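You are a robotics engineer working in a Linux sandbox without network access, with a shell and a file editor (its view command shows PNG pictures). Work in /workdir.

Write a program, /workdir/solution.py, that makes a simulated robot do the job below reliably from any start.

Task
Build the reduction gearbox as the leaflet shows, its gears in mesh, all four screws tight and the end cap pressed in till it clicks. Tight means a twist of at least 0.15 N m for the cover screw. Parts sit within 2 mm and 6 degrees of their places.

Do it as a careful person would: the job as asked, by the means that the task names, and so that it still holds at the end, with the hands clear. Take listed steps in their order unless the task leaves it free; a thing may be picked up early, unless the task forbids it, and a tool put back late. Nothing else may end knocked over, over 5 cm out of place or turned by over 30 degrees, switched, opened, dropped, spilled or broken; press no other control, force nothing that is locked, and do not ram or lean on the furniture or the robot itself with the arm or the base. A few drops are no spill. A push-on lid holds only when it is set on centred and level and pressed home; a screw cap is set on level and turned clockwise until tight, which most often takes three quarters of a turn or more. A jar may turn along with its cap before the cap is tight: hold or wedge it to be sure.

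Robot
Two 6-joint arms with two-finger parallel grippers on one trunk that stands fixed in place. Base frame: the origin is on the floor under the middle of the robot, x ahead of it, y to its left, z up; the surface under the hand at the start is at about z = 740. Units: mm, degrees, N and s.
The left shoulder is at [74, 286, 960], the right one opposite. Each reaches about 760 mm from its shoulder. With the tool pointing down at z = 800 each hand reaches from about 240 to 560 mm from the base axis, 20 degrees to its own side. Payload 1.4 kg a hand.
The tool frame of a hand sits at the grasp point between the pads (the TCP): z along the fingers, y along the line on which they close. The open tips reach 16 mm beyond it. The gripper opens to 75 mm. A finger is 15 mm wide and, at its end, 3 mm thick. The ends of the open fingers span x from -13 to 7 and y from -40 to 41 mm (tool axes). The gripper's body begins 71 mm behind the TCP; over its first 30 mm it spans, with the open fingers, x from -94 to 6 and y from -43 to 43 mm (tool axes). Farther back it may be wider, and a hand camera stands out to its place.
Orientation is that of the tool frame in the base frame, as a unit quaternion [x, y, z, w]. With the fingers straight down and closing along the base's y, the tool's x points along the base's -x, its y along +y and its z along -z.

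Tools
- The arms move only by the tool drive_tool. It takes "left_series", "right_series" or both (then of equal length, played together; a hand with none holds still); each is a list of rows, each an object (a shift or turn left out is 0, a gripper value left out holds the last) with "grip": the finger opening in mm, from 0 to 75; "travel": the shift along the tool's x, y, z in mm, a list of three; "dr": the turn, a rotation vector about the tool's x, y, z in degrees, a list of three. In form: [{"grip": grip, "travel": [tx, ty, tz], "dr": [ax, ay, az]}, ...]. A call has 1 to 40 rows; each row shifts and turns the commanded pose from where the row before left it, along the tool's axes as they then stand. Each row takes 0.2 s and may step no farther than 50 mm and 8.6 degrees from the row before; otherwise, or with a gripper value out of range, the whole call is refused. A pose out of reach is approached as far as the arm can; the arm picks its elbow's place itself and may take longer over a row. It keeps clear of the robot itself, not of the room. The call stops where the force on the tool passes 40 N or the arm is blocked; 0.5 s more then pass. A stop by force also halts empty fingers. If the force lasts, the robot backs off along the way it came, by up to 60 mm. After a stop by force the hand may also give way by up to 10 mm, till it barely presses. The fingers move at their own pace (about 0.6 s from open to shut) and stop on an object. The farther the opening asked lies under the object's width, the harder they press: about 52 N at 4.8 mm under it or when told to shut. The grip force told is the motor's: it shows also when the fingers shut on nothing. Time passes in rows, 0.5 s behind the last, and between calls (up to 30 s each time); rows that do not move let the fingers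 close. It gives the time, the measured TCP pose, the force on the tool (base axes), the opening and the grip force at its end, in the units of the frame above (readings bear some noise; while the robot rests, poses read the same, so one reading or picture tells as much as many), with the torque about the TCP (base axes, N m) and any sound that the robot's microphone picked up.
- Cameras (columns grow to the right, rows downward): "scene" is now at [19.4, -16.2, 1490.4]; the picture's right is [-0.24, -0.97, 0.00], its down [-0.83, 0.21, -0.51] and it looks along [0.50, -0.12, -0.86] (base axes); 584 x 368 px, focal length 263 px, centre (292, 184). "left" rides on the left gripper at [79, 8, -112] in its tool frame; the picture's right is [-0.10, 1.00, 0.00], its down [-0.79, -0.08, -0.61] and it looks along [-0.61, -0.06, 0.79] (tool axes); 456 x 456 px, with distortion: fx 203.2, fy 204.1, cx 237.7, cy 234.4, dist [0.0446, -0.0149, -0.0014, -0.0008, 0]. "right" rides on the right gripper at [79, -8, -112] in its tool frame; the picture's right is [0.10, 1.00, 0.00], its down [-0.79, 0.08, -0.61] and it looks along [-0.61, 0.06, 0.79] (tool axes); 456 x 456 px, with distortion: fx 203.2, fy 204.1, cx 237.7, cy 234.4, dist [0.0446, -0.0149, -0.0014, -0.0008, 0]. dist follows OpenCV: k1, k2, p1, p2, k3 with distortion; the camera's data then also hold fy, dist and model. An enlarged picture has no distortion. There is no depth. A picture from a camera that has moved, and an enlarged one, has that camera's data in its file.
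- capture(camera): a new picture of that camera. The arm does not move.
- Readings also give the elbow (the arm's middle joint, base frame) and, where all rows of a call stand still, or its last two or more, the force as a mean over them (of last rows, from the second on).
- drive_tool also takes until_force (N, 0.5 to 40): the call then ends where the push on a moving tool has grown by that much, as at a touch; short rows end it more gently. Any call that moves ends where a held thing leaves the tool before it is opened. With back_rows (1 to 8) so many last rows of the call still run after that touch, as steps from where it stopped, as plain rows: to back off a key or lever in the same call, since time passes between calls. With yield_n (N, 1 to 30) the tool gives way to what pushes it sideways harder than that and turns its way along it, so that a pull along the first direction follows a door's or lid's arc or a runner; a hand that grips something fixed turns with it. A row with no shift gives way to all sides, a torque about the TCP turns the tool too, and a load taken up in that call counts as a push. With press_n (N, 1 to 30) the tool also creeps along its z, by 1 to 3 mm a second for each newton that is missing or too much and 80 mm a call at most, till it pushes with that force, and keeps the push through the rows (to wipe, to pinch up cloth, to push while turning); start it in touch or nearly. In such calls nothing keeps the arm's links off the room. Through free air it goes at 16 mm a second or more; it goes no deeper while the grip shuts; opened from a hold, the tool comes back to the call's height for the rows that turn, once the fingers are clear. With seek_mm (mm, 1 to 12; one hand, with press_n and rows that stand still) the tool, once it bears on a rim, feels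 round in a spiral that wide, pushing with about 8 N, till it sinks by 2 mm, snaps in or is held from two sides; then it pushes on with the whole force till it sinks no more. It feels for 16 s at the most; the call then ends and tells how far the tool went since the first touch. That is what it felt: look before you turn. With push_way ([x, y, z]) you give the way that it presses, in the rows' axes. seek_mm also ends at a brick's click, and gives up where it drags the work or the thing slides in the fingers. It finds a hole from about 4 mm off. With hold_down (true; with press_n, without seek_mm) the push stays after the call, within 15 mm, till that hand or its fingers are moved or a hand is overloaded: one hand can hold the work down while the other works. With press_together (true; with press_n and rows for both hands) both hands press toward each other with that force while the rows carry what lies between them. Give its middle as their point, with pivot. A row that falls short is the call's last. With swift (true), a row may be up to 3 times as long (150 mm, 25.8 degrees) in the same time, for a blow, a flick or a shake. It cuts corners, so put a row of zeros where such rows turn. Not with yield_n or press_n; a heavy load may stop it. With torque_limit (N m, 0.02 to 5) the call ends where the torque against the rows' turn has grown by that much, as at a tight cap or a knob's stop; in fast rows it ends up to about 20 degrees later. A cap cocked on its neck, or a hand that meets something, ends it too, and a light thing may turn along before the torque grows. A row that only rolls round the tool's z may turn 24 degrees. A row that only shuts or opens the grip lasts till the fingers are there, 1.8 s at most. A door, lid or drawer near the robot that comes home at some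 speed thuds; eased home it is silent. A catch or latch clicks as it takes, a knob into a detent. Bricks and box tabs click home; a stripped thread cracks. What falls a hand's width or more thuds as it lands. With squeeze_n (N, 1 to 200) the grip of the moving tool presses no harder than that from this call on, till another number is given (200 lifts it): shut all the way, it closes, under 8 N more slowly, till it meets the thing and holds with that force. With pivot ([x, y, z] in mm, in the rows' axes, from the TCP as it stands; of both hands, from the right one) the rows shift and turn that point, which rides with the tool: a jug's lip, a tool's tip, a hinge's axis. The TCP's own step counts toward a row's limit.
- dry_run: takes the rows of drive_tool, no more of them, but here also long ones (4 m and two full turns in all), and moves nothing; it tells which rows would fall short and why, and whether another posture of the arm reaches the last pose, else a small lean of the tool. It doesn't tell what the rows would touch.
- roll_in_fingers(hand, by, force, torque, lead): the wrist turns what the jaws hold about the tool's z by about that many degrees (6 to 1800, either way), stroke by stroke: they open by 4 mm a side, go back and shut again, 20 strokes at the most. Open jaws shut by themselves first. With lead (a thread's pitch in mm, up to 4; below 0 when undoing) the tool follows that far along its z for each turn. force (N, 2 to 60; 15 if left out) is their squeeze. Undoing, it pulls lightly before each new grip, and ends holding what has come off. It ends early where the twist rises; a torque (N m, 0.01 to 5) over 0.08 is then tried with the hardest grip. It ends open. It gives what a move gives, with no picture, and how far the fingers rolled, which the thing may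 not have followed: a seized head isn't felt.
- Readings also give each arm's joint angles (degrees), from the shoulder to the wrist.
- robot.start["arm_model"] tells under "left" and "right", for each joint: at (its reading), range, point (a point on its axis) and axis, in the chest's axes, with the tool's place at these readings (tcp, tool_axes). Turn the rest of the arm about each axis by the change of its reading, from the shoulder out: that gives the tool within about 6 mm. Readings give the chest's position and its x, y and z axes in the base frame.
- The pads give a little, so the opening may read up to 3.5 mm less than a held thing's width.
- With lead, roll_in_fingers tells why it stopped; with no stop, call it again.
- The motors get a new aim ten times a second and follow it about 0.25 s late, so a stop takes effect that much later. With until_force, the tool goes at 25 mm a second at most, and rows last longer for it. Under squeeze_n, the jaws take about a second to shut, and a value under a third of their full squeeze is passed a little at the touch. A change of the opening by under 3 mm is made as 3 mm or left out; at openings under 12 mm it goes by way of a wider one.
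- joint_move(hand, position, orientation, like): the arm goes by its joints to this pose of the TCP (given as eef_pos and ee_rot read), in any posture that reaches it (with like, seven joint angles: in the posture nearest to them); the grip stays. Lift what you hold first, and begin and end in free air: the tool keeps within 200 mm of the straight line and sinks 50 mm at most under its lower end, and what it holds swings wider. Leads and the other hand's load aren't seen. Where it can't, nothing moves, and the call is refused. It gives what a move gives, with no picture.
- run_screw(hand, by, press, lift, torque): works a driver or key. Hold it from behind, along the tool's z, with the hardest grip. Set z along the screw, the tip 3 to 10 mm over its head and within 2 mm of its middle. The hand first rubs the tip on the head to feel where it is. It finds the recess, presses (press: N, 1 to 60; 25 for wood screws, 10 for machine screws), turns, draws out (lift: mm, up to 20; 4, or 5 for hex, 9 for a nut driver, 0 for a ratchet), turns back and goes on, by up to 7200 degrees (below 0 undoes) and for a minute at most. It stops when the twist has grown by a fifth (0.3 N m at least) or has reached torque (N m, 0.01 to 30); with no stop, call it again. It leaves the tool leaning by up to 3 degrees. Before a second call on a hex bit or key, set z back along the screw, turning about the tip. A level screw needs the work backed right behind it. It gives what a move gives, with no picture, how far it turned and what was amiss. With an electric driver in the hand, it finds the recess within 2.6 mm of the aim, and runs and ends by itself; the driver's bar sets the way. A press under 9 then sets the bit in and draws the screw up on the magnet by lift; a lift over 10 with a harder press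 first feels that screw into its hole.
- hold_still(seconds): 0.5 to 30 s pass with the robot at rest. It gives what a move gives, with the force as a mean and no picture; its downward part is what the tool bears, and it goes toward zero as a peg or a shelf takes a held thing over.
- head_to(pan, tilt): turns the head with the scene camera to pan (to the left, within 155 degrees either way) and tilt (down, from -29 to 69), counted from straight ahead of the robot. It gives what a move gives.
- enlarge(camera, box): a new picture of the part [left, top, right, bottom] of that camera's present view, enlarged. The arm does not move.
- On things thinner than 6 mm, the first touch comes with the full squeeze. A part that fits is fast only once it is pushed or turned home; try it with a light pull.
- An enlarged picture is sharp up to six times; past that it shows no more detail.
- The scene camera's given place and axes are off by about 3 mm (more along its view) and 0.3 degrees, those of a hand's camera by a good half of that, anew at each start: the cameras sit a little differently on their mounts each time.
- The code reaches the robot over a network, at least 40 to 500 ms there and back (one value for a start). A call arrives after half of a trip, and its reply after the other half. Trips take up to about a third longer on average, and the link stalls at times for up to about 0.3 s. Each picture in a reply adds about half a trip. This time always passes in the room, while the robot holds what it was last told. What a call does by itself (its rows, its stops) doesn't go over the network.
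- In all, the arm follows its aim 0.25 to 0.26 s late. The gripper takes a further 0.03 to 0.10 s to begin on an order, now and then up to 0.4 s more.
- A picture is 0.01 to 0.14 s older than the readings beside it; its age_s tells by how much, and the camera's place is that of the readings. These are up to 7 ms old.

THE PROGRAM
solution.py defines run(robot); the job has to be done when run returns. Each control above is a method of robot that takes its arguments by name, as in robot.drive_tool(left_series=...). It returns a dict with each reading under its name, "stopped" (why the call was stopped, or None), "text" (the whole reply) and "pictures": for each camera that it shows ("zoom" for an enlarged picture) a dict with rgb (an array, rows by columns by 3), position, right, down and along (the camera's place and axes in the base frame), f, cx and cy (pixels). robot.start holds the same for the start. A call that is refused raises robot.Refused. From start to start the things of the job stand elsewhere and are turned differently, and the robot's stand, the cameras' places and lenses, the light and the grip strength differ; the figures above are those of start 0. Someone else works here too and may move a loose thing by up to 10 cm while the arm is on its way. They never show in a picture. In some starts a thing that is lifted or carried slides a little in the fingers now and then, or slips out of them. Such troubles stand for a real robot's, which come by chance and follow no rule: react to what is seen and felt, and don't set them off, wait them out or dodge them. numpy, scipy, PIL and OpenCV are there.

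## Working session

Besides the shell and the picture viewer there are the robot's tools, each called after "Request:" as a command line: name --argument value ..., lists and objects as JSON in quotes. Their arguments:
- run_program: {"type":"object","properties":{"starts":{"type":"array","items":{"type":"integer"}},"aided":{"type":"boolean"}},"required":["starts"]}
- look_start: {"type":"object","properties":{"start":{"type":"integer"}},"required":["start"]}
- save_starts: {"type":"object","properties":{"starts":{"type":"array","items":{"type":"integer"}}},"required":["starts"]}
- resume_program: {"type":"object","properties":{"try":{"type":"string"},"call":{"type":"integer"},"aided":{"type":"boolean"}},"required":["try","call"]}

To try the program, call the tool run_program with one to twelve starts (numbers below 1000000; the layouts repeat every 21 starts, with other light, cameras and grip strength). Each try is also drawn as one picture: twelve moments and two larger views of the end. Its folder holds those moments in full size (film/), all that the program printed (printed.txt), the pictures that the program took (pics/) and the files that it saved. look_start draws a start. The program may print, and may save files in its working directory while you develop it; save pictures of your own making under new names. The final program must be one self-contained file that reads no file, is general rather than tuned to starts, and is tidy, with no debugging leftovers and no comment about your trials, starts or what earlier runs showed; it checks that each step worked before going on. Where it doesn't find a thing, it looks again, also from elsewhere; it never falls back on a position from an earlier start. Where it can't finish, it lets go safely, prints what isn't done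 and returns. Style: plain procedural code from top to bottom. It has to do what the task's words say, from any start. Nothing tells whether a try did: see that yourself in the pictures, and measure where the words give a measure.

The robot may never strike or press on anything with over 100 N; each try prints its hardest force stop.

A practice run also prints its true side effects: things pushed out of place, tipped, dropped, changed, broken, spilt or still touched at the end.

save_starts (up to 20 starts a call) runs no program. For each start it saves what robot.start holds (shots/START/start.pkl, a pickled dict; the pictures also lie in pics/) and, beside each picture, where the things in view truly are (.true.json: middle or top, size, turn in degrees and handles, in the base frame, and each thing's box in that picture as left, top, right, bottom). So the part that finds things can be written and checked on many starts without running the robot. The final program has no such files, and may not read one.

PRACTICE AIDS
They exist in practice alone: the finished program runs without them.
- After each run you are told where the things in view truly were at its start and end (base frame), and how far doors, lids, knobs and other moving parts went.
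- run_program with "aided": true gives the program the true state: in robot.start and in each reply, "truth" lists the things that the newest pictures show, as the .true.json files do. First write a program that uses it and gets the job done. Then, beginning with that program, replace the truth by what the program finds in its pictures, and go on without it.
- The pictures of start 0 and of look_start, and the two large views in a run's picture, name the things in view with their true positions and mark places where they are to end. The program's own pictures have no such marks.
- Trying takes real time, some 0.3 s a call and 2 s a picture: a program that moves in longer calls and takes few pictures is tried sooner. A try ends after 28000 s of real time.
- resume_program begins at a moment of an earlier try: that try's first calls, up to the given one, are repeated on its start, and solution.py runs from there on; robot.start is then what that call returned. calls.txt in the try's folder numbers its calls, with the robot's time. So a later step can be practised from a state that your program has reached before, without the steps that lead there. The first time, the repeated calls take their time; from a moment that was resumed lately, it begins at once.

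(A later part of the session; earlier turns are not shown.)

```bash
cd /workdir && wc -l src/*.py && cat src/1_base.py src/2_shapes.py
```

```text
  198 src/1_base.py
  150 src/2_shapes.py
  238 src/3_vision.py
  229 src/4_survey.py
  252 src/5_motion.py
  439 src/6_grasps.py
  308 src/7_steps.py
   28 src/9_run.py
 1842 total
"""Builds the reduction gearbox of the leaflet.

The head camera maps the bench. The hand cameras fit outline models of the parts, first to
calibrate the arms and then to guide every grasp and every insertion. Lengths are in mm, angles
in degrees, and a pose is a 4 x 4 matrix in the base frame.
"""
from contextlib import suppress

import cv2
import numpy as np
from numpy.linalg import inv, norm
from scipy.optimize import least_squares
from scipy.spatial.transform import Rotation

X, Y, Z = np.eye(3)
BENCH = 740.0
SIDE = {"left": 1, "right": -1}
LIMITS = np.array([[-148, 173], [-88, 118], [2, 175], [-88, 88], [2, 178], [-118, 118]], float)
STIFFNESS = np.radians([250, 250, 250, 11, 11, 9.5])   # of the joints, in N m a degree

cv2.setNumThreads(1)
state = {}   # the robot, its last readings and all that has been measured in this run


class Trouble(Exception):
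    """A check has failed."""


def require(condition, trouble):
    if not condition:
        raise Trouble(trouble)


# ---------------------------------------------------------------- poses

def frame(place=(0, 0, 0), axes=np.eye(3)):
    place, axes = np.asarray(place, float), np.asarray(axes, float)
    pose = np.zeros(np.broadcast_shapes(place.shape[:-1], axes.shape[:-2]) + (4, 4))
    pose[..., :3, :3], pose[..., :3, 3], pose[..., 3, 3] = axes, place, 1
    return pose


def turn(axis, degrees):
    """The pose (or poses) that turns about a unit axis."""
    vectors = np.radians(degrees)[..., None] * axis
    axes = Rotation.from_rotvec(vectors.reshape(-1, 3)).as_matrix()
    return frame(axes=axes.reshape(vectors.shape[:-1] + (3, 3)))


def twist(six):
    return frame(six[:3], Rotation.from_rotvec(six[3:], degrees=True).as_matrix())


def untwist(pose):
    return np.r_[pose[:3, 3], Rotation.from_matrix(pose[:3, :3]).as_rotvec(degrees=True)]


def apply(pose, points):
    """Points of a frame in the frame above; for several poses, one set of points for each."""
    shift = pose[..., None, :3, 3] if pose.ndim > 2 else pose[:3, 3]
    return np.asarray(points, float) @ np.swapaxes(pose[..., :3, :3], -1, -2) + shift


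def raised(pose, height):
    return frame(np.asarray(height, float)[..., None] * Z) @ pose


def heading(vector):
    return np.degrees(np.arctan2(vector[..., 1], vector[..., 0]))


def lean(pose):
    return np.degrees(np.arccos(np.clip(pose[..., 2, 2], -1, 1)))


def standing(x, y, yaw=0.0):
    return frame([x, y, BENCH]) @ turn(Z, yaw)


def pointing(azimuth, tilt):
    """Tool axes with a level closing line; the fingers lean from straight down toward the azimuth."""
    return turn(Z, azimuth) @ turn(Y, 180 - np.asarray(tilt, float))


# ---------------------------------------------------------------- kinematics

def arm_base(hand):
    return np.array([60, 300 * SIDE[hand], 960.0])


def forward(hand, joints):
    s, q = SIDE[hand], np.moveaxis(np.asarray(joints, float), -1, 0)
    return (frame(arm_base(hand)) @ turn(Z, -s * q[0]) @ frame([20, 0, 0]) @ turn(Y, q[1])
            @ frame([0, 0, 264]) @ turn(Y, q[2]) @ frame([-60, 0, 245]) @ turn(Y, q[3])
            @ frame([0, 0, 73.9]) @ turn(X, s * (90 - q[4])) @ turn(Z, -s * q[5]) @ frame([44.2, 0, 166.3]))


def inverse(hand, pose):
    """Joint angles for tool poses, and the room left to the nearest limit of reach or angle."""
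    s, axes = SIDE[hand], pose[..., :3, :3]
    wrist = pose[..., :3, 3] - axes @ [44.2, 0, 166.3] - arm_base(hand)
    swing = heading(wrist)
    local = turn(Z, -swing)[..., :3, :3] @ axes
    side = np.arcsin(np.clip(-local[..., 1, 2], -1, 1))
    pitch = np.arctan2(local[..., 0, 2], local[..., 2, 2]) % (2 * np.pi)
    roll = np.arctan2(local[..., 1, 0], local[..., 1, 1])
    out = np.hypot(wrist[..., 0], wrist[..., 1]) - 20 - 73.9 * np.sin(pitch)
    up = wrist[..., 2] - 73.9 * np.cos(pitch)
    span, forearm = np.hypot(out, up), np.hypot(60, 245)
    bend = np.arccos(np.clip((span ** 2 - 264 ** 2 - forearm ** 2) / (2 * 264 * forearm), -1, 1))
    shoulder = np.arctan2(out, up) - np.arctan2(forearm * np.sin(bend), 264 + forearm * np.cos(bend))
    elbow = bend + np.arctan2(60, 245)
    joints = np.degrees(np.stack([-s * np.radians(swing), shoulder, elbow, pitch - shoulder - elbow,
                                  np.pi / 2 - s * side, -s * roll], -1))
    angle_room = np.minimum(joints - LIMITS[:, 0], LIMITS[:, 1] - joints).min(-1)
    return joints, np.minimum(2 * angle_room, 264 + forearm - span)


def room(hand, pose):
    """How far tool poses are from the arm's limits, given the offsets of its joint readings."""
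    joints, left = inverse(hand, pose)
    joints = joints - state["offsets"][hand]
    return np.minimum(left, 2 * np.minimum(joints - LIMITS[:, 0], LIMITS[:, 1] - joints).min(-1))


def jacobian(hand, pose):
    """For each joint, the tool's shift in metres and its turn in radians for a radian of it."""
    joints = inverse(hand, pose)[0]
    here = forward(hand, joints)
    moves = np.array([untwist(inv(here) @ moved) for moved in forward(hand, joints + 0.01 * np.eye(6))])
    return np.c_[moves[:, :3] @ here[:3, :3].T * np.degrees(0.1), moves[:, 3:] @ here[:3, :3].T * 100]


def straining(hand, pose, load):
    """What to command so that the soft arm stands at a pose and exerts a force and a torque there."""
    return shifted_joints(hand, pose, jacobian(hand, pose) @ load / STIFFNESS)


# ---------------------------------------------------------------- readings and plain moves

def call(control, **arguments):
    try:
        reply = getattr(state["robot"], control)(**arguments)
    except state["robot"].Refused as refusal:
        raise Trouble(f"the robot has refused a call ({refusal})")
    state["read"].update(reply)
    state["heard"] += str(reply.get("heard", ""))
    return reply


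def read_pose(hand):
    read = state["read"]
    return frame(read[hand + "_eef_pos"], Rotation.from_quat(read[hand + "_ee_rot"]).as_matrix())


def opening(hand):
    return state["read"][hand + "_opening"]


def shifted_joints(hand, pose, offsets):
    joints = inverse(hand, pose)[0]
    return forward(hand, joints + offsets) @ inv(forward(hand, joints)) @ pose


def tool(hand):
    """Where the tool truly is."""
    return shifted_joints(hand, read_pose(hand), state["offsets"][hand])


def drive(hand, poses, grip=None, step=40.0, rest=0, start=None, **options):
    """Sets the fingers, takes the tool through the poses on straight lines, and rests for some rows. The
    rows count from where the tool is, which makes up for its lag, or else from a commanded start."""
    rows = [] if grip is None else [{"grip": float(np.clip(grip, 0, 75))}]
    here = read_pose(hand) if start is None else shifted_joints(hand, start, -state["offsets"][hand])
    for pose in poses:
        goal = shifted_joints(hand, pose, -state["offsets"][hand])
        shift, spin = goal[:3, 3] - here[:3, 3], untwist(inv(here) @ goal)[3:]
        count = int(max(norm(shift) / step, norm(spin) / (25 if options.get("swift") else 8))) + 1
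        for _ in range(count):
            row = np.r_[shift @ here[:3, :3], spin] / count
            rows.append({"travel": row[:3].tolist(), "dr": row[3:].tolist()})
            here = here @ twist(row)
    rows += [{} for _ in range(rest)]
    for first in range(0, len(rows), 40):
        reply = call("drive_tool", **{hand + "_series": rows[first:first + 40]}, **options)
        if reply["stopped"]:
            break
    return reply


def move(hand, poses, **options):
    """A drive that is meant to meet nothing hard and to lose nothing."""
    stopped = drive(hand, poses, rest=1, **options)["stopped"]
    require(not stopped, stopped)


def set_grip(hand, width, **options):
    return drive(hand, [], grip=width, **options)


# ---------------------------------------------------------------- shapes of the parts
# A block is (x, y, half length, half width, corner radius, bottom, top). A rim is the outline of a
# block at one height, with +1 where its inside is the brighter side, -1 the darker, 0 either.
# The two rims of a CHAMFER are easily mixed up, so in sharp views they count only where they hide what is behind.

CHAMFER = 2
COUNTS = {"bearing": 6, "output": 1, "cluster": 1, "pinion": 1, "cover": 1, "screw": 4, "cap": 1}
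SHAFTS = ("output", "cluster", "pinion")
FLANGE, POCKET_FLOOR = 49.0, 6.6
POCKETS = (-45, 0, 45)
SCREW_HOLES = [(x, y) for x in (-80, 80) for y in (-35, 35)]
DOWELS = [(30, 42.5), (-30, -42.5)]


def disc(radius, bottom, top, x=0, y=0):
    return x, y, radius, radius, radius, bottom, top


def ring(radius, height, polarity=0, x=0, y=0):
    return x, y, radius, radius, radius, height, polarity


def outline(x, y, half_x, half_y, radius, height, step):
    """Points and counter-clockwise tangents round a rectangle with round corners."""
    points, normals = [], []
    for k, signs in enumerate(((1, 1), (-1, 1), (-1, -1), (1, -1))):
        corner = np.multiply(signs, [half_x - radius, half_y - radius])
        count = max(4, int(1.57 * radius / step))
        angles = (k + (np.arange(count) + 0.5) / count) * np.pi / 2
        normals.append(np.c_[np.cos(angles), np.sin(angles)])
        points.append(corner + radius * normals[-1])
        out = np.array([np.cos((k + 1) * np.pi / 2), np.sin((k + 1) * np.pi / 2)])
        along = np.arange(step / 2, 2 * abs(corner[k % 2]), step)
        normals.append(np.tile(out, (len(along), 1)))
        points.append(corner + radius * out + np.outer(along, [-out[1], out[0]]))
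    points, normals = np.vstack(points) + [x, y], np.vstack(normals)
    level = np.zeros(len(points))
    return np.c_[points, level + height], np.c_[-normals[:, 1], normals[:, 0], level]


def shape(blocks, rims, rods=(), hollows=(), step=1.0, dark=False):
    """An outline model. Rods show their two sides; of a dark thing only the silhouette counts."""
    lines = [outline(*rim[:6], step) for rim in rims]
    return {"blocks": blocks, "hollows": hollows, "rods": rods, "dark": dark,
            "points": np.vstack([points for points, _ in lines]),
            "tangents": np.vstack([tangents for _, tangents in lines]),
            "polarity": np.concatenate([[rim[6]] * len(line[0]) for rim, line in zip(rims, lines)])}


def shaft_shape(length, gears):
    """A shaft with gears, each given as (root radius, bottom, top) from the lowest up."""
    root, _, top = gears[-1]
    blocks = [disc(4.5, 0, length), disc(5.82, 1.4, length - 1.4), disc(8.55, 8, 45.5)]
    blocks += [disc(*gear) for gear in gears] + [disc(r + 4.4, low + 1.5, high - 2) for r, low, high in gears]
    rims = [ring(4.5, length), ring(5.82, length - 1.4), ring(8.55, 45.5), ring(root, top), ring(8.55, 8), ring(4.5, 0)]
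    model = shape(blocks, rims, [(5.82, 48.5, length - 2), (8.55, top + 1, 45), (8.55, 8.5, gears[0][1])])
    model["silhouette"] = shape(blocks, [ring(block[2], height) for block in blocks for height in block[5:]],
                                [block[4:] for block in blocks], dark=True)
    return model


SHAPES = {
    "housing": shape(
        [(0, 0, 94, 48, 13, 0, FLANGE)] + [disc(2.95, 0, 56.7, *at) for at in DOWELS],
        [(0, 0, 94, 48, 13.2, FLANGE, 1), (0, 0, 82, 37, 34.4, FLANGE, -1)]
        + [ring(3.3, FLANGE, -1, *at) for at in SCREW_HOLES]
        + [ring(*size, x) for x in POCKETS for size in ((15.2, 13.5, -1), (14.1, POCKET_FLOOR, 1))],
        hollows=[(0, 0, 82, 37, 34.4, 13.5, 60)] + [disc(14.12, POCKET_FLOOR, 20, x) for x in POCKETS], step=2.0),
    "cover": shape(
        [(0, 0, 93.7, 47.8, 12.7, 0, 6.75), (0, 0, 92.7, 46.8, 12, 0, 7.9), (0, 0, 66, 21, 21, 0, 16.4),
         (0, 0, 64.6, 19.6, 19.6, 0, 18)],
        [(0, 0, *size, CHAMFER) for size in ((93.75, 47.8, 12.7, 0.35), (93.75, 47.8, 12.7, 6.75), (92.7, 46.8, 12, 7.9),
                                             (66, 21, 21, 16.4), (64.6, 19.6, 19.6, 18))]
        + [ring(4.11, 7.9, -1, *at) for at in SCREW_HOLES] + [ring(2.97, 7.9, 0, *at) for at in DOWELS]
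        + [ring(*size, CHAMFER, x) for x in POCKETS for size in ((14.12, 16.8), (15.2, 18))],
        hollows=[disc(14.12, 6, 30, x) for x in POCKETS] + [disc(15.2, 16.8, 30, x) for x in POCKETS]
        + [disc(9.2, -5, 30, x) for x in POCKETS] + [disc(4.1, -5, 30, *at) for at in SCREW_HOLES], step=1.5),
    "bearing": shape([disc(14, 1, 6.9), disc(13, 0, 8)], [ring(8.42, 8), ring(11.74, 8)], step=0.7),
    "cap": shape([disc(14, 0, 4), disc(17, 3.9, 10.8), disc(15.8, 4, 12)],
                 [ring(17, 10.8), ring(17, 3.9), ring(15.8, 12)], [(17, 4, 10.8)], dark=True),
    "screw": shape([disc(3.0, 0, 16), disc(3.8, 0.9, 16), disc(6.5, 16, 23.5), disc(6.0, 16, 24)],
                   [ring(3.0, 0), ring(3.8, 0.9), ring(6.5, 16), ring(6.5, 23.5), ring(6.0, 24)],
                   [(3.8, 1, 16), (6.5, 16, 23.5)], step=0.7, dark=True),
    "output": shaft_shape(80, [(26.5, 8.5, 21.1)]),
    "cluster": shaft_shape(55.5, [(13.05, 8.5, 21.1), (26.5, 24, 36.7)]),
    "pinion": shaft_shape(80, [(13.05, 24, 37)]),
}

# One finger's outline as the hand camera sees it, with y counted from the finger's inner face.
FINGER_EDGE = np.array([[6.28, 14.79, -30.04], [5.89, 7.59, -12.08], [5.66, 2.7, 16.15],
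                        [4.99, 0.1, 15.39], [-6.12, -0.11, 14.41], [-28.46, 0.47, -11.46]])
# Its cross sections: z, x of the back, x of the front, thickness.
FINGER_CUTS = np.array([[-58, -94, 7, 25], [-43, -70, 7, 20], [-30, -49, 7, 15], [-12, -30, 6.5, 7.6],
                        [1, -19, 6.5, 5.4], [16, -6, 6, 2.7]])


def block_distance(points, block):
    x, y, half_x, half_y, radius, bottom, top = block
    u, v = abs(points[..., 0] - x) - half_x + radius, abs(points[..., 1] - y) - half_y + radius
    flat = np.hypot(np.maximum(u, 0), np.maximum(v, 0)) + np.minimum(np.maximum(u, v), 0) - radius
    return np.maximum(flat, np.maximum(bottom - points[..., 2], points[..., 2] - top))


def distance(model, points):
    """Signed distance of points, given in the model's own frame, from its body."""
    if "parts" in model:
        return np.min([distance(part, apply(inv(seat), points)) for part, seat in model["parts"]], 0)
    gap = np.min([block_distance(points, block) for block in model["blocks"]], 0)
    for hollow in model["hollows"]:
        gap = np.maximum(gap, -block_distance(points, hollow))
    return gap


def gearbox_shape():
    """The outline model of the gearbox as far as it is built, in the housing's frame."""
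    parts = [("housing", np.eye(4))] + state["built"]
    shown = ("cover" if "cover" in dict(parts) else "housing", "bearing")
    edged = [(SHAPES[kind], seat) for kind, seat in parts if kind in shown]
    return {"parts": [(SHAPES[kind], seat) for kind, seat in parts], "dark": False,
            "points": np.vstack([apply(seat, model["points"]) for model, seat in edged]),
            "tangents": np.vstack([model["tangents"] @ seat[:3, :3].T for model, seat in edged]),
            "polarity": np.concatenate([model["polarity"] for model, _ in edged])}


def block_points(block, step):
    return np.vstack([outline(*block[:5], height, step)[0] for height in block[5:]])


def finger_points(width, side):
    """Points on the two faces of one finger, in the tool frame."""
    z = np.r_[-58:-10:8, -10:15:4, 16]
    back, front, thick = (np.interp(z, FINGER_CUTS[:, 0], FINGER_CUTS[:, k]) for k in (1, 2, 3))
    return np.vstack([np.c_[back + share * (front - back), side * (width / 2 + y), z]
                      for share in np.linspace(0, 1, 7) for y in (0 * z, thick)])


def both_fingers(width):
    return np.vstack([finger_points(width, 1), finger_points(width, -1)])


def body_blocks(hand):
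    """The gripper's body, the wrist and the hand camera, in the tool frame."""
    return [(-44, 0, 51, 44, 5, -100, -58), (-44, 0, 36, 29, 5, -100, -58), (-44, 0, 21, 14, 5, -100, -58),
            disc(32, -170, -100, -44), (85, 8 * SIDE[hand], 15, 15, 2, -132, -102), (35, 0, 45, 8, 2, -126, -112)]


def body_points(hand):
    return np.vstack([block_points(block, 14) for block in body_blocks(hand)])
```

```bash
cd /workdir && cat src/3_vision.py src/4_survey.py
```

```text
# ---------------------------------------------------------------- fitting outlines to pictures

REACHES = (8, 5, 3, 2.5, 2.5)   # how many pixels from a model's edge a fit looks, round by round


def pixels(view, points):
    """Where points of the base frame lie in a view."""
    local = apply(inv(view["pose"]), points)
    return local[..., :2] / np.maximum(local[..., 2:], 1) * view["f"] + view["centre"]


def on_level(view, pixel, height):
    """The points at a height that lie behind pixels."""
    flat = (np.asarray(pixel, float) - view["centre"]) / view["f"]
    rays = np.concatenate([flat, np.ones_like(flat[..., :1])], -1) @ view["pose"][:3, :3].T
    eye = view["pose"][:3, 3]
    return eye + rays * (height - eye[2]) / np.minimum(rays[..., 2:], -1e-3)


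def sample(image, at):
    if not at.size:
        return np.zeros(at.shape[:-1] + image.shape[2:])
    flat = at.reshape(len(at), -1, 2).astype("f4")
    values = cv2.remap(image, flat[..., 0], flat[..., 1], cv2.INTER_LINEAR, borderMode=cv2.BORDER_REPLICATE)
    return values.reshape(at.shape[:-1] + image.shape[2:])


def as_view(picture):
    axes = np.column_stack([picture["right"], picture["down"], picture["along"]])
    rgb = cv2.GaussianBlur(np.asarray(picture["rgb"], "f4"), (0, 0), 0.7)
    return {"rgb": rgb, "f": picture["f"], "centre": np.array([picture["cx"], picture["cy"]]) - 0.5,
            "pose": frame(picture["position"], Rotation.from_matrix(axes).as_matrix()),
            "free": np.ones(rgb.shape[:2], "f4")}


def hide(view, points):
    """Marks what lies behind the hull of these points as hidden in a view."""
    hull = cv2.convexHull(np.clip(pixels(view, points), -9000, 9000).astype("i4"))
    cv2.fillConvexPoly(view["free"], hull, 0)
    cv2.polylines(view["free"], [hull], True, 0, 7)
    view.pop("slopes", None)


def hide_thing(view, kind, pose):
    for block in SHAPES[kind]["blocks"]:
        hide(view, apply(pose, block_points(block, 4)))


def enlarged(camera, whole, middle, share):
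    """A picture of a share of a camera's whole view, round a pixel of it."""
    size = np.array(whole["rgb"].shape[1::-1], float)
    half = size / 2 * np.clip(share, 1 / 6, 1)
    middle = np.clip(middle, half, size - half)
    box = np.r_[middle - half, middle + half].tolist()
    return as_view(call("enlarge", camera=camera, box=box)["pictures"]["zoom"])


def zoom(camera, whole, points):
    at = pixels(whole, points)
    return enlarged(camera, whole, (at.min(0) + at.max(0)) / 2, (np.ptp(at, axis=0) / whole["rgb"].shape[1::-1]).max())


def camera_view(camera, points):
    """What a camera sees round the points, with the camera where it truly is and the hands marked as hidden."""
    lens = state["lens"][camera]
    pose = tool(camera) @ state["mount"][camera] if camera in SIDE else state["head error"] @ lens["pose"]
    view = dict(zoom(camera, dict(lens, pose=pose), points), pose=pose)
    for hand in [camera] if camera in SIDE else SIDE:
        for side in (1, -1):
            finger = finger_points(opening(hand), side)
            for part in (finger[:, 2] >= -11, finger[:, 2] <= -9):
                hide(view, apply(tool(hand), finger[part]))
        for block in [(-44, 0, 51, 60, 5, -75, -56)] if camera == hand else body_blocks(hand):
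            hide(view, apply(tool(hand), block_points(block, 20)))
        if camera != hand:
            elbow, wrist = state["read"][hand + "_elbow"], apply(tool(hand), [-44.2, 0, -200])
            hide(view, np.vstack([joint + block_points(disc(48, -40, 40), 20) for joint in (elbow, wrist)]))
    return view


def surround(model, pose, margin):
    """Points that enclose a thing with a margin."""
    points = apply(pose, model["points"][::3])
    return np.vstack([points + margin * way for way in (X, -X, Y, -Y)])


def visible_edges(view, model, pose, exact=False):
    """The model's edge points that the camera can see, their pixels, normals there and polarities.
    A view may bring a map of the heights of other things that stand in its way."""
    eye = apply(inv(pose), view["pose"][:3, 3])
    points, tangents, polarity = [model["points"]], [model["tangents"]], [model["polarity"]]
    for radius, bottom, top in model.get("rods", ()):
        z = np.arange(bottom + 0.5, top, 1.0)
        for side in (1, -1):
            angle = np.arctan2(eye[1], eye[0]) + side * np.arccos(min(radius / norm(eye[:2]), 1))
            points.append(np.c_[0 * z + radius * np.cos(angle), 0 * z + radius * np.sin(angle), z])
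            tangents.append(np.tile(side * Z, (len(z), 1)))
            polarity.append(0 * z)
    points, tangents, polarity = np.vstack(points), np.vstack(tangents), np.concatenate(polarity)
    at = pixels(view, apply(pose, points))
    along = pixels(view, apply(pose, points + 0.1 * tangents)) - at
    normals = along[:, ::-1] * [-1, 1] / (norm(along, axis=1)[:, None] + 1e-12)
    keep, steps = np.ones(len(points), bool), np.r_[0.8, 1.6, 2.6, 4:30:2, 30:90:4]
    rays = (eye - points) / norm(eye - points, axis=1)[:, None]
    if "heights" in view:
        sights = apply(pose, points[:, None] + steps[:, None] * rays[:, None])
        keep &= (sights[..., 2] > look_up(view["heights"], sights) - 2.5).all(1)
    if "dark" in model:
        steps = np.r_[steps, -steps] if model["dark"] else steps
        keep &= distance(model, points[:, None] + steps[:, None] * rays[:, None]).min(1) > -0.05
        chamfer = keep & (polarity == CHAMFER) & (exact and view["f"] > norm(eye))
        keep[chamfer] = distance(model, points[chamfer, None] - steps[:4, None] * rays[chamfer, None]).min(1) > -0.05
        polarity = np.where(polarity == CHAMFER, 0, polarity)
        if model["dark"]:
            aside = 0.6 * np.c_[normals, 0 * polarity] @ (inv(pose) @ view["pose"])[:3, :3].T
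            depth = distance(model, (points + aside)[:, None] + steps[:, None] * rays[:, None]).min(1)
            polarity = np.where(depth > 0, -1, 1)
    keep = np.flatnonzero(keep)
    if np.ptp(points[:, 0]) > 100:   # the far edges of a large thing crowd together and would outvote the near ones
        keep = keep[np.sort(np.unique(np.round(at[keep] / 3) @ [1, 1j], return_index=True)[1])]
    return points[keep], at[keep], normals[keep], polarity[keep]


def in_sight(view, at):
    inside = ((at > 3) & (at < np.array(view["rgb"].shape[1::-1]) - 4)).all(1)
    return inside & (sample(view["free"], at[:, None])[:, 0] > 0.5)


def nearest_edges(view, at, normals, polarity, reach):
    """Along each normal: the offset of the likeliest edge in the picture, and a weight for it."""
    offsets = np.arange(-reach - 1.5, reach + 1.6, 0.5)
    line = at[:, None] + offsets[:, None] * normals[:, None]
    profile = sum(sample(view["rgb"], line + k * normals[:, None, ::-1] * [-1, 1]) for k in (-1, 0, 1)) / 3
    slope, offsets = profile[:, 2:] - profile[:, :-2], offsets[1:-1]
    strength = norm(slope, axis=2) * (slope.sum(2) * polarity[:, None] <= 0)
    peaks = (strength[:, 1:-1] >= strength[:, :-2]) & (strength[:, 1:-1] > strength[:, 2:])
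    score = peaks * np.sqrt(strength[:, 1:-1]) * np.exp(-(offsets[1:-1] / reach) ** 2)
    rows, top = np.arange(len(at)), score.argmax(1) + 1
    before, peak, after = (strength[rows, top + k] for k in (-1, 0, 1))
    contrast = peak / (profile[rows, top + 1].mean(1) + 30) * (score.max(1) > 0)
    between = 0.25 * (before - after) / np.minimum(before - 2 * peak + after, -1e-6)
    return offsets[top] + np.clip(between, -0.5, 0.5), np.clip((contrast - 0.035) / 0.12, 0, 1)


def fit(view, model, pose, spread, reaches=REACHES):
    """Refines a pose so that the model's edges meet the picture's, within a spread of six numbers
    along and about the model's axes. Gives the pose and the share of edge points that match."""
    start, stiffness = pose, np.diag(1 / np.square(spread))
    for reach in reaches:
        points, at, normals, polarity = visible_edges(view, model, pose, exact=reach < 4)
        seen = in_sight(view, at)
        if seen.sum() < max(12, 0.25 * len(seen)):
            return start, 0.0
        points, at, normals, polarity = points[seen], at[seen], normals[seen], polarity[seen]
        offsets, trust = nearest_edges(view, at, normals, polarity, reach)
        goals = at + offsets[:, None] * normals
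        for _ in range(4):
            relative = inv(view["pose"]) @ pose
            local = apply(relative, points)
            errors = ((goals - pixels(view, apply(pose, points))) * normals).sum(1)
            slope = np.c_[normals, -(normals * local[:, :2]).sum(1) / local[:, 2]] * view["f"] / local[:, 2:]
            slope = slope @ relative[:3, :3]
            slope = np.c_[slope, np.radians(np.cross(points, slope))]
            weighted = slope.T * trust / (1 + (4 * errors / reach) ** 2) ** 2
            pull = weighted @ errors + stiffness @ untwist(inv(pose) @ start)
            pose = pose @ twist(np.linalg.solve(weighted @ slope + stiffness, pull))
    return pose, float(np.mean((abs(errors) < 1.2) & (trust > 0.1)))


def slope_maps(view):
    """At half size, how plainly the picture has an edge of each of 16 directions, with either polarity or its own."""
    if "slopes" not in view:
        small = cv2.GaussianBlur(cv2.pyrDown(np.log(view["rgb"] + 30)), (0, 0), 0.8)
        shown = cv2.erode(cv2.resize(view["free"], small.shape[1::-1]), np.ones((3, 3)))
        dx, dy = (np.moveaxis(cv2.Sobel(small, -1, k, 1 - k), 2, 0) * shown / 8 for k in (1, 0))
        maps = []
        for angle in np.arange(8, dtype="f4") * np.pi / 8:
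            across, along = dx * np.cos(angle) + dy * np.sin(angle), dx * np.sin(angle) - dy * np.cos(angle)
            maps.append(np.clip([abs(across).sum(0), -across.sum(0), across.sum(0)] - 0.7 * abs(along).sum(0), 0, 0.2))
        view["slopes"] = [(either, own) for either, own, _ in maps] + [(either, own) for either, _, own in maps]
    return view["slopes"]


def search(view, model, poses, span):
    """Slides each pose by up to span mm across and down the picture: level, where the camera looks steeply.
    Gives the best places, best first."""
    slopes, found = slope_maps(view), []
    for pose in poses:
        points, at, normals, polarity = visible_edges(view, model, pose)
        chosen = np.arange(0, len(at), len(at) // 150 + 1)
        points, middle = apply(pose, points), apply(pose, model["points"].mean(0))
        depth = apply(inv(view["pose"]), middle)[2]
        if view["pose"][2, 3] - middle[2] > depth / 2:
            strides = on_level(view, pixels(view, middle) + 2 * np.eye(2), middle[2]) - middle
        else:
            strides = 2 * view["pose"][:3, :2].T * depth / view["f"]
        far = (span / norm(strides, axis=1)).astype(int) + 1
        flows = np.stack([pixels(view, points + stride) - at for stride in strides], -1) / 2
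        bins = np.round(heading(normals * np.where(polarity < 0, -1, 1)[:, None]) / 22.5).astype(int) % 16
        votes = np.zeros(2 * far[::-1] + 1, "f4")
        for k in chosen:
            votes += cv2.warpAffine(slopes[bins[k]][int(polarity[k] != 0)], np.c_[flows[k], at[k] / 2 - flows[k] @ far],
                                    votes.shape[::-1], flags=cv2.INTER_NEAREST | cv2.WARP_INVERSE_MAP)
        shift = np.array(np.unravel_index(votes.argmax(), votes.shape))[::-1] - far
        found.append((votes.max() / max(len(chosen), 1), frame(shift @ strides) @ pose))
    return [pose for _, pose in sorted(found, key=lambda item: -item[0])]


def best(fits):
    return max(fits, key=lambda result: result[1])


def match(view, model, poses, span, spread, reaches=REACHES):
    """The best fit of a model near any of these poses, and its quality."""
    return best(fit(view, model, pose, spread, reaches) for pose in search(view, model, poses, span)[:3])


def recoloured(view, rgb):
    """A view with another picture, which may be grey."""
    return dict(view, rgb=np.maximum(rgb.reshape(*view["free"].shape, -1), np.zeros(3)).astype("f4"))


def recognise(view, model, poses, span, spread):
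    """Like match, by what tells a thing best: a bearing by the red of its seal, other things by their colours
    made stronger, and a shiny shaft that isn't upright first by its silhouette against the mat."""
    rgb, large = view["rgb"], np.ptp(model["points"][:, 0]) > 100
    vivid = recoloured(view, rgb @ [2, -1, -1] if model is SHAPES["bearing"] else 3 * rgb - 2 * rgb.mean(2, keepdims=True))
    fits = [match(vivid, model, poses, span, spread, (14, 10) + REACHES if large else REACHES)]
    if "silhouette" in model and lean(poses[0]) > 12:
        logs = np.log(rgb + 6)
        red, green, blue = np.moveaxis(logs - np.median(logs, axis=(0, 1)), -1, 0)
        matness = recoloured(view, np.maximum(200 - 900 * np.hypot(red - green, blue - green), 20))
        for pose in search(matness, model["silhouette"], poses, span)[:5]:
            pose = fit(matness, model["silhouette"], pose, spread, (20, 14, 8, 5, 4))[0]
            fits.append(fit(vivid, model, pose, np.minimum(spread, 3), REACHES[1:]))
    return best(fits)


# ---------------------------------------------------------------- the map of the bench
# The map is a view from the head straight down, with one pixel to a millimetre of the bench.

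MAP_CORNER, MAP_SIZE = np.array([920, 700]), (740, 1400)
TILES = [(385, 370), (385, 0), (385, -390), (670, 390), (670, 0), (670, -410)]
RACK_TOP, RACK_SCREW_FOOT = BENCH + 13, BENCH + 4
RESTING_LEANS = {"bearing": (), "cap": (180,), "screw": (78, 180), "pinion": (63, 90, 105),
                 "output": (21, 90, 113), "cluster": (37, 46, 90, 143)}


def cell(points):
    """Column and row in the map under points."""
    return (MAP_CORNER - np.asarray(points)[..., :2])[..., ::-1]


def look_up(grid, points):
    at = np.round(cell(points)).astype(int)
    return grid[np.clip(at[..., 1], 0, MAP_SIZE[0] - 1), np.clip(at[..., 0], 0, MAP_SIZE[1] - 1)]


def paint(grid, points, value, lower=False):
    """Raises (or lowers) the map to a value within the hull of the points."""
    hull = cv2.convexHull(np.clip(np.round(cell(points)), 0, np.array(MAP_SIZE[::-1]) - 1).astype("i4"))
    left, top, width, height = cv2.boundingRect(hull)
    inside = cv2.fillConvexPoly(np.zeros((height, width), "u1"), hull - np.int32([left, top]), 1) > 0
    part = grid[top:top + height, left:left + width]
    part[inside] = (np.minimum if lower else np.maximum)(part[inside], value)


def round_kernel(radius):
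    return cv2.getStructuringElement(cv2.MORPH_ELLIPSE, (2 * radius + 1, 2 * radius + 1))


def blobs(mask, least, join=0):
    """The pixels of each connected patch of at least so many, largest first."""
    _, labels, stats, _ = cv2.connectedComponentsWithStats(cv2.dilate(mask.astype("u1"), round_kernel(join)))
    patches = [np.argwhere((labels == k) & mask)[:, ::-1] for k in np.flatnonzero(stats[:, 4] >= least) if k]
    return sorted((patch for patch in patches if len(patch) >= least), key=len, reverse=True)


def stitch(tiles):
    eye = tiles[0]["pose"][:3, 3]
    view = {"f": eye[2] - BENCH, "centre": cell(eye), "pose": frame(eye, np.column_stack([-Y, -X, -Z])),
            "rgb": np.zeros(MAP_SIZE + (3,), "f4")}
    ground = on_level(view, np.indices(MAP_SIZE).transpose(1, 2, 0)[..., ::-1], BENCH)
    border = np.zeros(MAP_SIZE)
    for tile in tiles:
        at = pixels(tile, ground)
        inner = np.minimum(at, np.array(tile["rgb"].shape[1::-1]) - 1 - at).min(-1) * sample(tile["free"], at)
        view["rgb"][inner > border] = sample(tile["rgb"], at)[inner > border]
        border = np.maximum(border, inner)
    view["free"] = (border > 0).astype("f4")
    return view


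def colours(view):
    """Masks of the colours that matter, judged against the mat's own colour."""
    logs, middle = np.log(view["rgb"] + 6), np.s_[220:560:4, 300:1100:4]
    usual = np.median(logs[middle][view["free"][middle] > 0], axis=0)
    red, green, blue = np.moveaxis(logs - usual, -1, 0)
    light, warm, cool = (red + green + blue) / 3, red - green, blue - green
    mat, fixture = (abs(warm - 0.02) < 0.12) & (abs(cool) < 0.09) & (light > -1.1), cool > 0.4
    return {"mat": mat, "blue": fixture, "thing": ~mat & ~fixture, "black": ~fixture & (green < -0.85),
            "dark": ~mat & (cool < 0.55) & (green < -0.3),
            "red": (warm > 0.6) & (cool > -0.33 * warm), "brass": (warm > 0.4) & (cool < -0.33 * warm)}


def resting(kind, middle, leaning, azimuth, level=BENCH):
    """The pose of a thing that rests on a level with its middle over a point."""
    model = SHAPES[kind]
    centred = turn(Z, azimuth) @ turn(Y, leaning) @ frame([0, 0, -max(b[6] for b in model["blocks"]) / 2])
    lowest = min(apply(centred, block_points(block, 1))[:, 2].min() for block in model["blocks"])
    return frame([middle[0], middle[1], level - lowest]) @ centred


def resting_poses(kind, middle, level=BENCH):
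    return [resting(kind, middle, leaning, azimuth, level) for leaning in RESTING_LEANS[kind]
            for azimuth in np.arange(0.0, 360, 360 if leaning == 180 else 20)]


def middle_of(kind, pose):
    return apply(pose, [0, 0, max(block[6] for block in SHAPES[kind]["blocks"]) / 2])


def rest_spread(kind, pose, height=1.0):
    """How freely a fit may move a resting thing, along and about its own axes."""
    if kind in ("housing", "cover"):
        return 8, 8, height, 0.3 * height, 0.3 * height, 6
    if lean(pose) < 45 or lean(pose) > 170:
        tip = 4 if kind in SHAFTS or 2 < lean(pose) < 45 else 0.5
        return 6, 6, height, tip, tip, 0.01
    return height + 0.5, 6, 6, 10, 2 if kind == "screw" else 6, 0.01


def match_resting(view, kind, pose, span):
    return match(view, SHAPES[kind], [pose], span, rest_spread(kind, pose))


def silhouette(view, blocks, pose):
    inside = np.zeros(view["free"].shape, "u1")
    for block in blocks:
        at = np.round(pixels(view, apply(pose, block_points(block, 2))))
        cv2.fillConvexPoly(inside, cv2.convexHull(at.astype("i4")), 1)
    return inside > 0


def hide_clutter(view, masks):
    """Hides the leaflet and all else that reaches the map's far border. Gives the mat and the clutter's heights."""
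    bare = np.zeros(MAP_SIZE, "u1")
    patch = blobs(cv2.morphologyEx(masks["mat"].astype("u1"), cv2.MORPH_OPEN, round_kernel(3)) > 0, 1)[0]
    bare[tuple(patch.T[::-1])] = 1
    mat = cv2.fillConvexPoly(np.zeros(MAP_SIZE, "u1"), cv2.convexHull(patch.astype("i4")), 1)
    solid = cv2.morphologyEx(((1 - bare) * view["free"]).astype("u1"), cv2.MORPH_OPEN, np.ones((41, 41)))
    labels = cv2.connectedComponents(solid)[1]
    clutter = cv2.dilate((np.isin(labels, labels[:40]) * solid).astype("u1") * mat, round_kernel(6))
    view["free"] *= (1 - clutter) * mat
    return (mat > 0) & (clutter == 0), BENCH + np.minimum(4 * cv2.distanceTransform(clutter, cv2.DIST_L2, 3), 300)


def add_fixtures(view, masks, heights):
    """Enters the key, its stand and the racks in the heights, and hides their fittings. Gives the racks' tops."""
    for patch in blobs(masks["red"] & (view["free"] > 0), 700):
        bar = on_level(view, patch, BENCH + 100)
        paint(heights, bar, BENCH + 114)
        hide(view, bar)
    racks = np.zeros(MAP_SIZE, "u1")
    for patch in blobs(masks["blue"] & (view["free"] > 0), 900, join=6):
        top = RACK_TOP if np.ptp(patch[:, 0]) > 110 else BENCH + 40
        low, high = np.zeros(MAP_SIZE, "u1"), np.zeros(MAP_SIZE, "u1")
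        paint(low, on_level(view, patch, BENCH), 1)
        paint(high, on_level(view, patch, top - 3), 1)
        heights[(low & high) > 0] = np.maximum(heights[(low & high) > 0], top)
        if top == RACK_TOP:
            racks |= low
        else:
            hide(view, on_level(view, patch, BENCH))
    return racks > 0


def find_slab(view, model):
    """Where the gearbox or the loose cover stands on the bench, or None."""
    poses = [standing(560, -60, yaw) for yaw in np.arange(0, 180, 4.0)]
    pose, quality = match(view, model, poses, (480, 300), (8, 8, 3, 1, 1, 6))
    return standing(*pose[:2, 3], heading(pose[:3, 0])) if quality > 0.35 else None


def find_bearings(view, masks):
    radius = np.hypot(*np.indices((35, 35)) - 17)
    seal = ((radius > 8.5) & (radius < 12.3)).astype("f4")
    pattern = (seal - 1.5 * (radius < 6.5) - 0.5 * (radius > 14.5)) / seal.sum()
    votes = cv2.filter2D(masks["red"] * view["free"], -1, pattern.astype("f4"))
    found = []
    while votes.max() > 0.2:
        row, column = np.unravel_index(votes.argmax(), votes.shape)
        found.append(standing(*on_level(view, [column, row], BENCH + 8)[:2]))
        cv2.circle(votes, (int(column), int(row)), 22, 0, -1)
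    return found


def find_round(view, masks, kind, patch, racks):
    """The best pose of a round part at a patch of the map, upright or as it may lie, and a score for it."""
    mine, shown, blocks = np.zeros(MAP_SIZE, bool), view["free"] > 0, SHAPES[kind]["blocks"]
    mine[tuple(patch.T[::-1])] = True
    middle = on_level(view, patch.mean(0), BENCH + {"cap": 9, "screw": 7}.get(kind, 24))
    span = 22 if kind in SHAFTS else 8

    def scored(pose, quality):
        core = silhouette(view, [max(blocks, key=lambda block: block[2])], pose)
        filled = 1 - (core & masks["mat"]).sum() / max(core.sum(), 1)
        if kind == "screw":
            filled *= min(1, (core & masks["black"]).sum() / max(core.sum(), 1) / (0.2 if lean(pose) < 45 else 0.6))
        return pose, quality * filled * ((silhouette(view, blocks, pose) & mine).sum() / len(patch)) ** 0.5

    def centred(pose):
        moments = cv2.moments((silhouette(view, blocks, pose) & shown).astype("u1"))
        centre = np.array([moments["m10"], moments["m01"]]) / max(moments["m00"], 1)
        return frame(middle - on_level(view, centre, middle[2])) @ pose

    def likeness(pose):
        inside = silhouette(view, blocks, pose) & shown
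        return (inside & mine).sum() / (inside | mine).sum()

    fits = [(None, 0.0)]
    if kind != "screw":
        fits.append(scored(*match_resting(view, kind, standing(*middle[:2]), span)))
    elif racks[mine].mean() > 0.6:
        foot = frame([*on_level(view, patch.mean(0), RACK_SCREW_FOOT + 19)[:2], RACK_SCREW_FOOT])
        return scored(*match_resting(dict(view, heights=np.full(MAP_SIZE, RACK_TOP + 2)), kind, foot, span))
    if fits[-1][1] < 0.62 and kind in SHAFTS:
        poses = sorted(map(centred, resting_poses(kind, middle) + [standing(*middle[:2])]), key=likeness)[-8:]
        tried = [match_resting(view, kind, pose, 4) for pose in poses]
        fits.append(scored(*max(tried, key=lambda result: result[1] * likeness(result[0]) ** 2)))
    elif fits[-1][1] < 0.62:
        for pose in search(view, SHAPES[kind], resting_poses(kind, middle), span)[:6]:
            pose, score = scored(*fit(view, SHAPES[kind], pose, rest_spread(kind, pose)))
            fits.append((pose, score - 0.1 * (lean(pose) > 170)))
    return best(fits)


def find_loose(view, masks, wanted, racks):
    """The round parts that the map shows; wanted tells how many of each kind there should be."""
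    found = []

    def add(kind, pose):
        found.append({"kind": kind, "pose": pose})
        hide_thing(view, kind, pose)

    def likely(kind, pose):
        return not any(kind == other and norm((pose - empty)[:2, 3]) < 15 and abs(lean(pose) - lean(empty)) < 12
                       for other, empty in state["ruled out"])

    for pose in [pose for pose in find_bearings(view, masks) if likely("bearing", pose)][:wanted["bearing"]]:
        add("bearing", pose)
    for kind, colour, least, most in (("cluster", "brass", 500, 9000), ("output", "thing", 1600, 9000),
                                      ("cap", "dark", 500, 1900), ("pinion", "thing", 300, 3000),
                                      ("screw", "dark", 60, 700)):
        mask = cv2.morphologyEx((masks[colour] * view["free"]).astype("u1"), cv2.MORPH_OPEN, round_kernel(3)) > 0
        patches = [patch for patch in blobs(mask, least, join=3 * (colour == "thing"))
                   if len(patch) < most and max(norm(patch.mean(0) - cell(arm_base(hand))) < 790 for hand in SIDE)]
        fits = [find_round(view, masks, kind, patch, racks) for patch in patches[:10 * bool(wanted[kind])]]
        fits = [(pose, score) for pose, score in fits if score > 0.35 and likely(kind, pose)]
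        taken = []
        for pose, _ in sorted(fits, key=lambda result: -result[1]):
            if len(taken) < wanted[kind] and all(norm(middle_of(kind, pose) - other) > 10 for other in taken):
                taken.append(middle_of(kind, pose))
                add(kind, pose)
    return found
```

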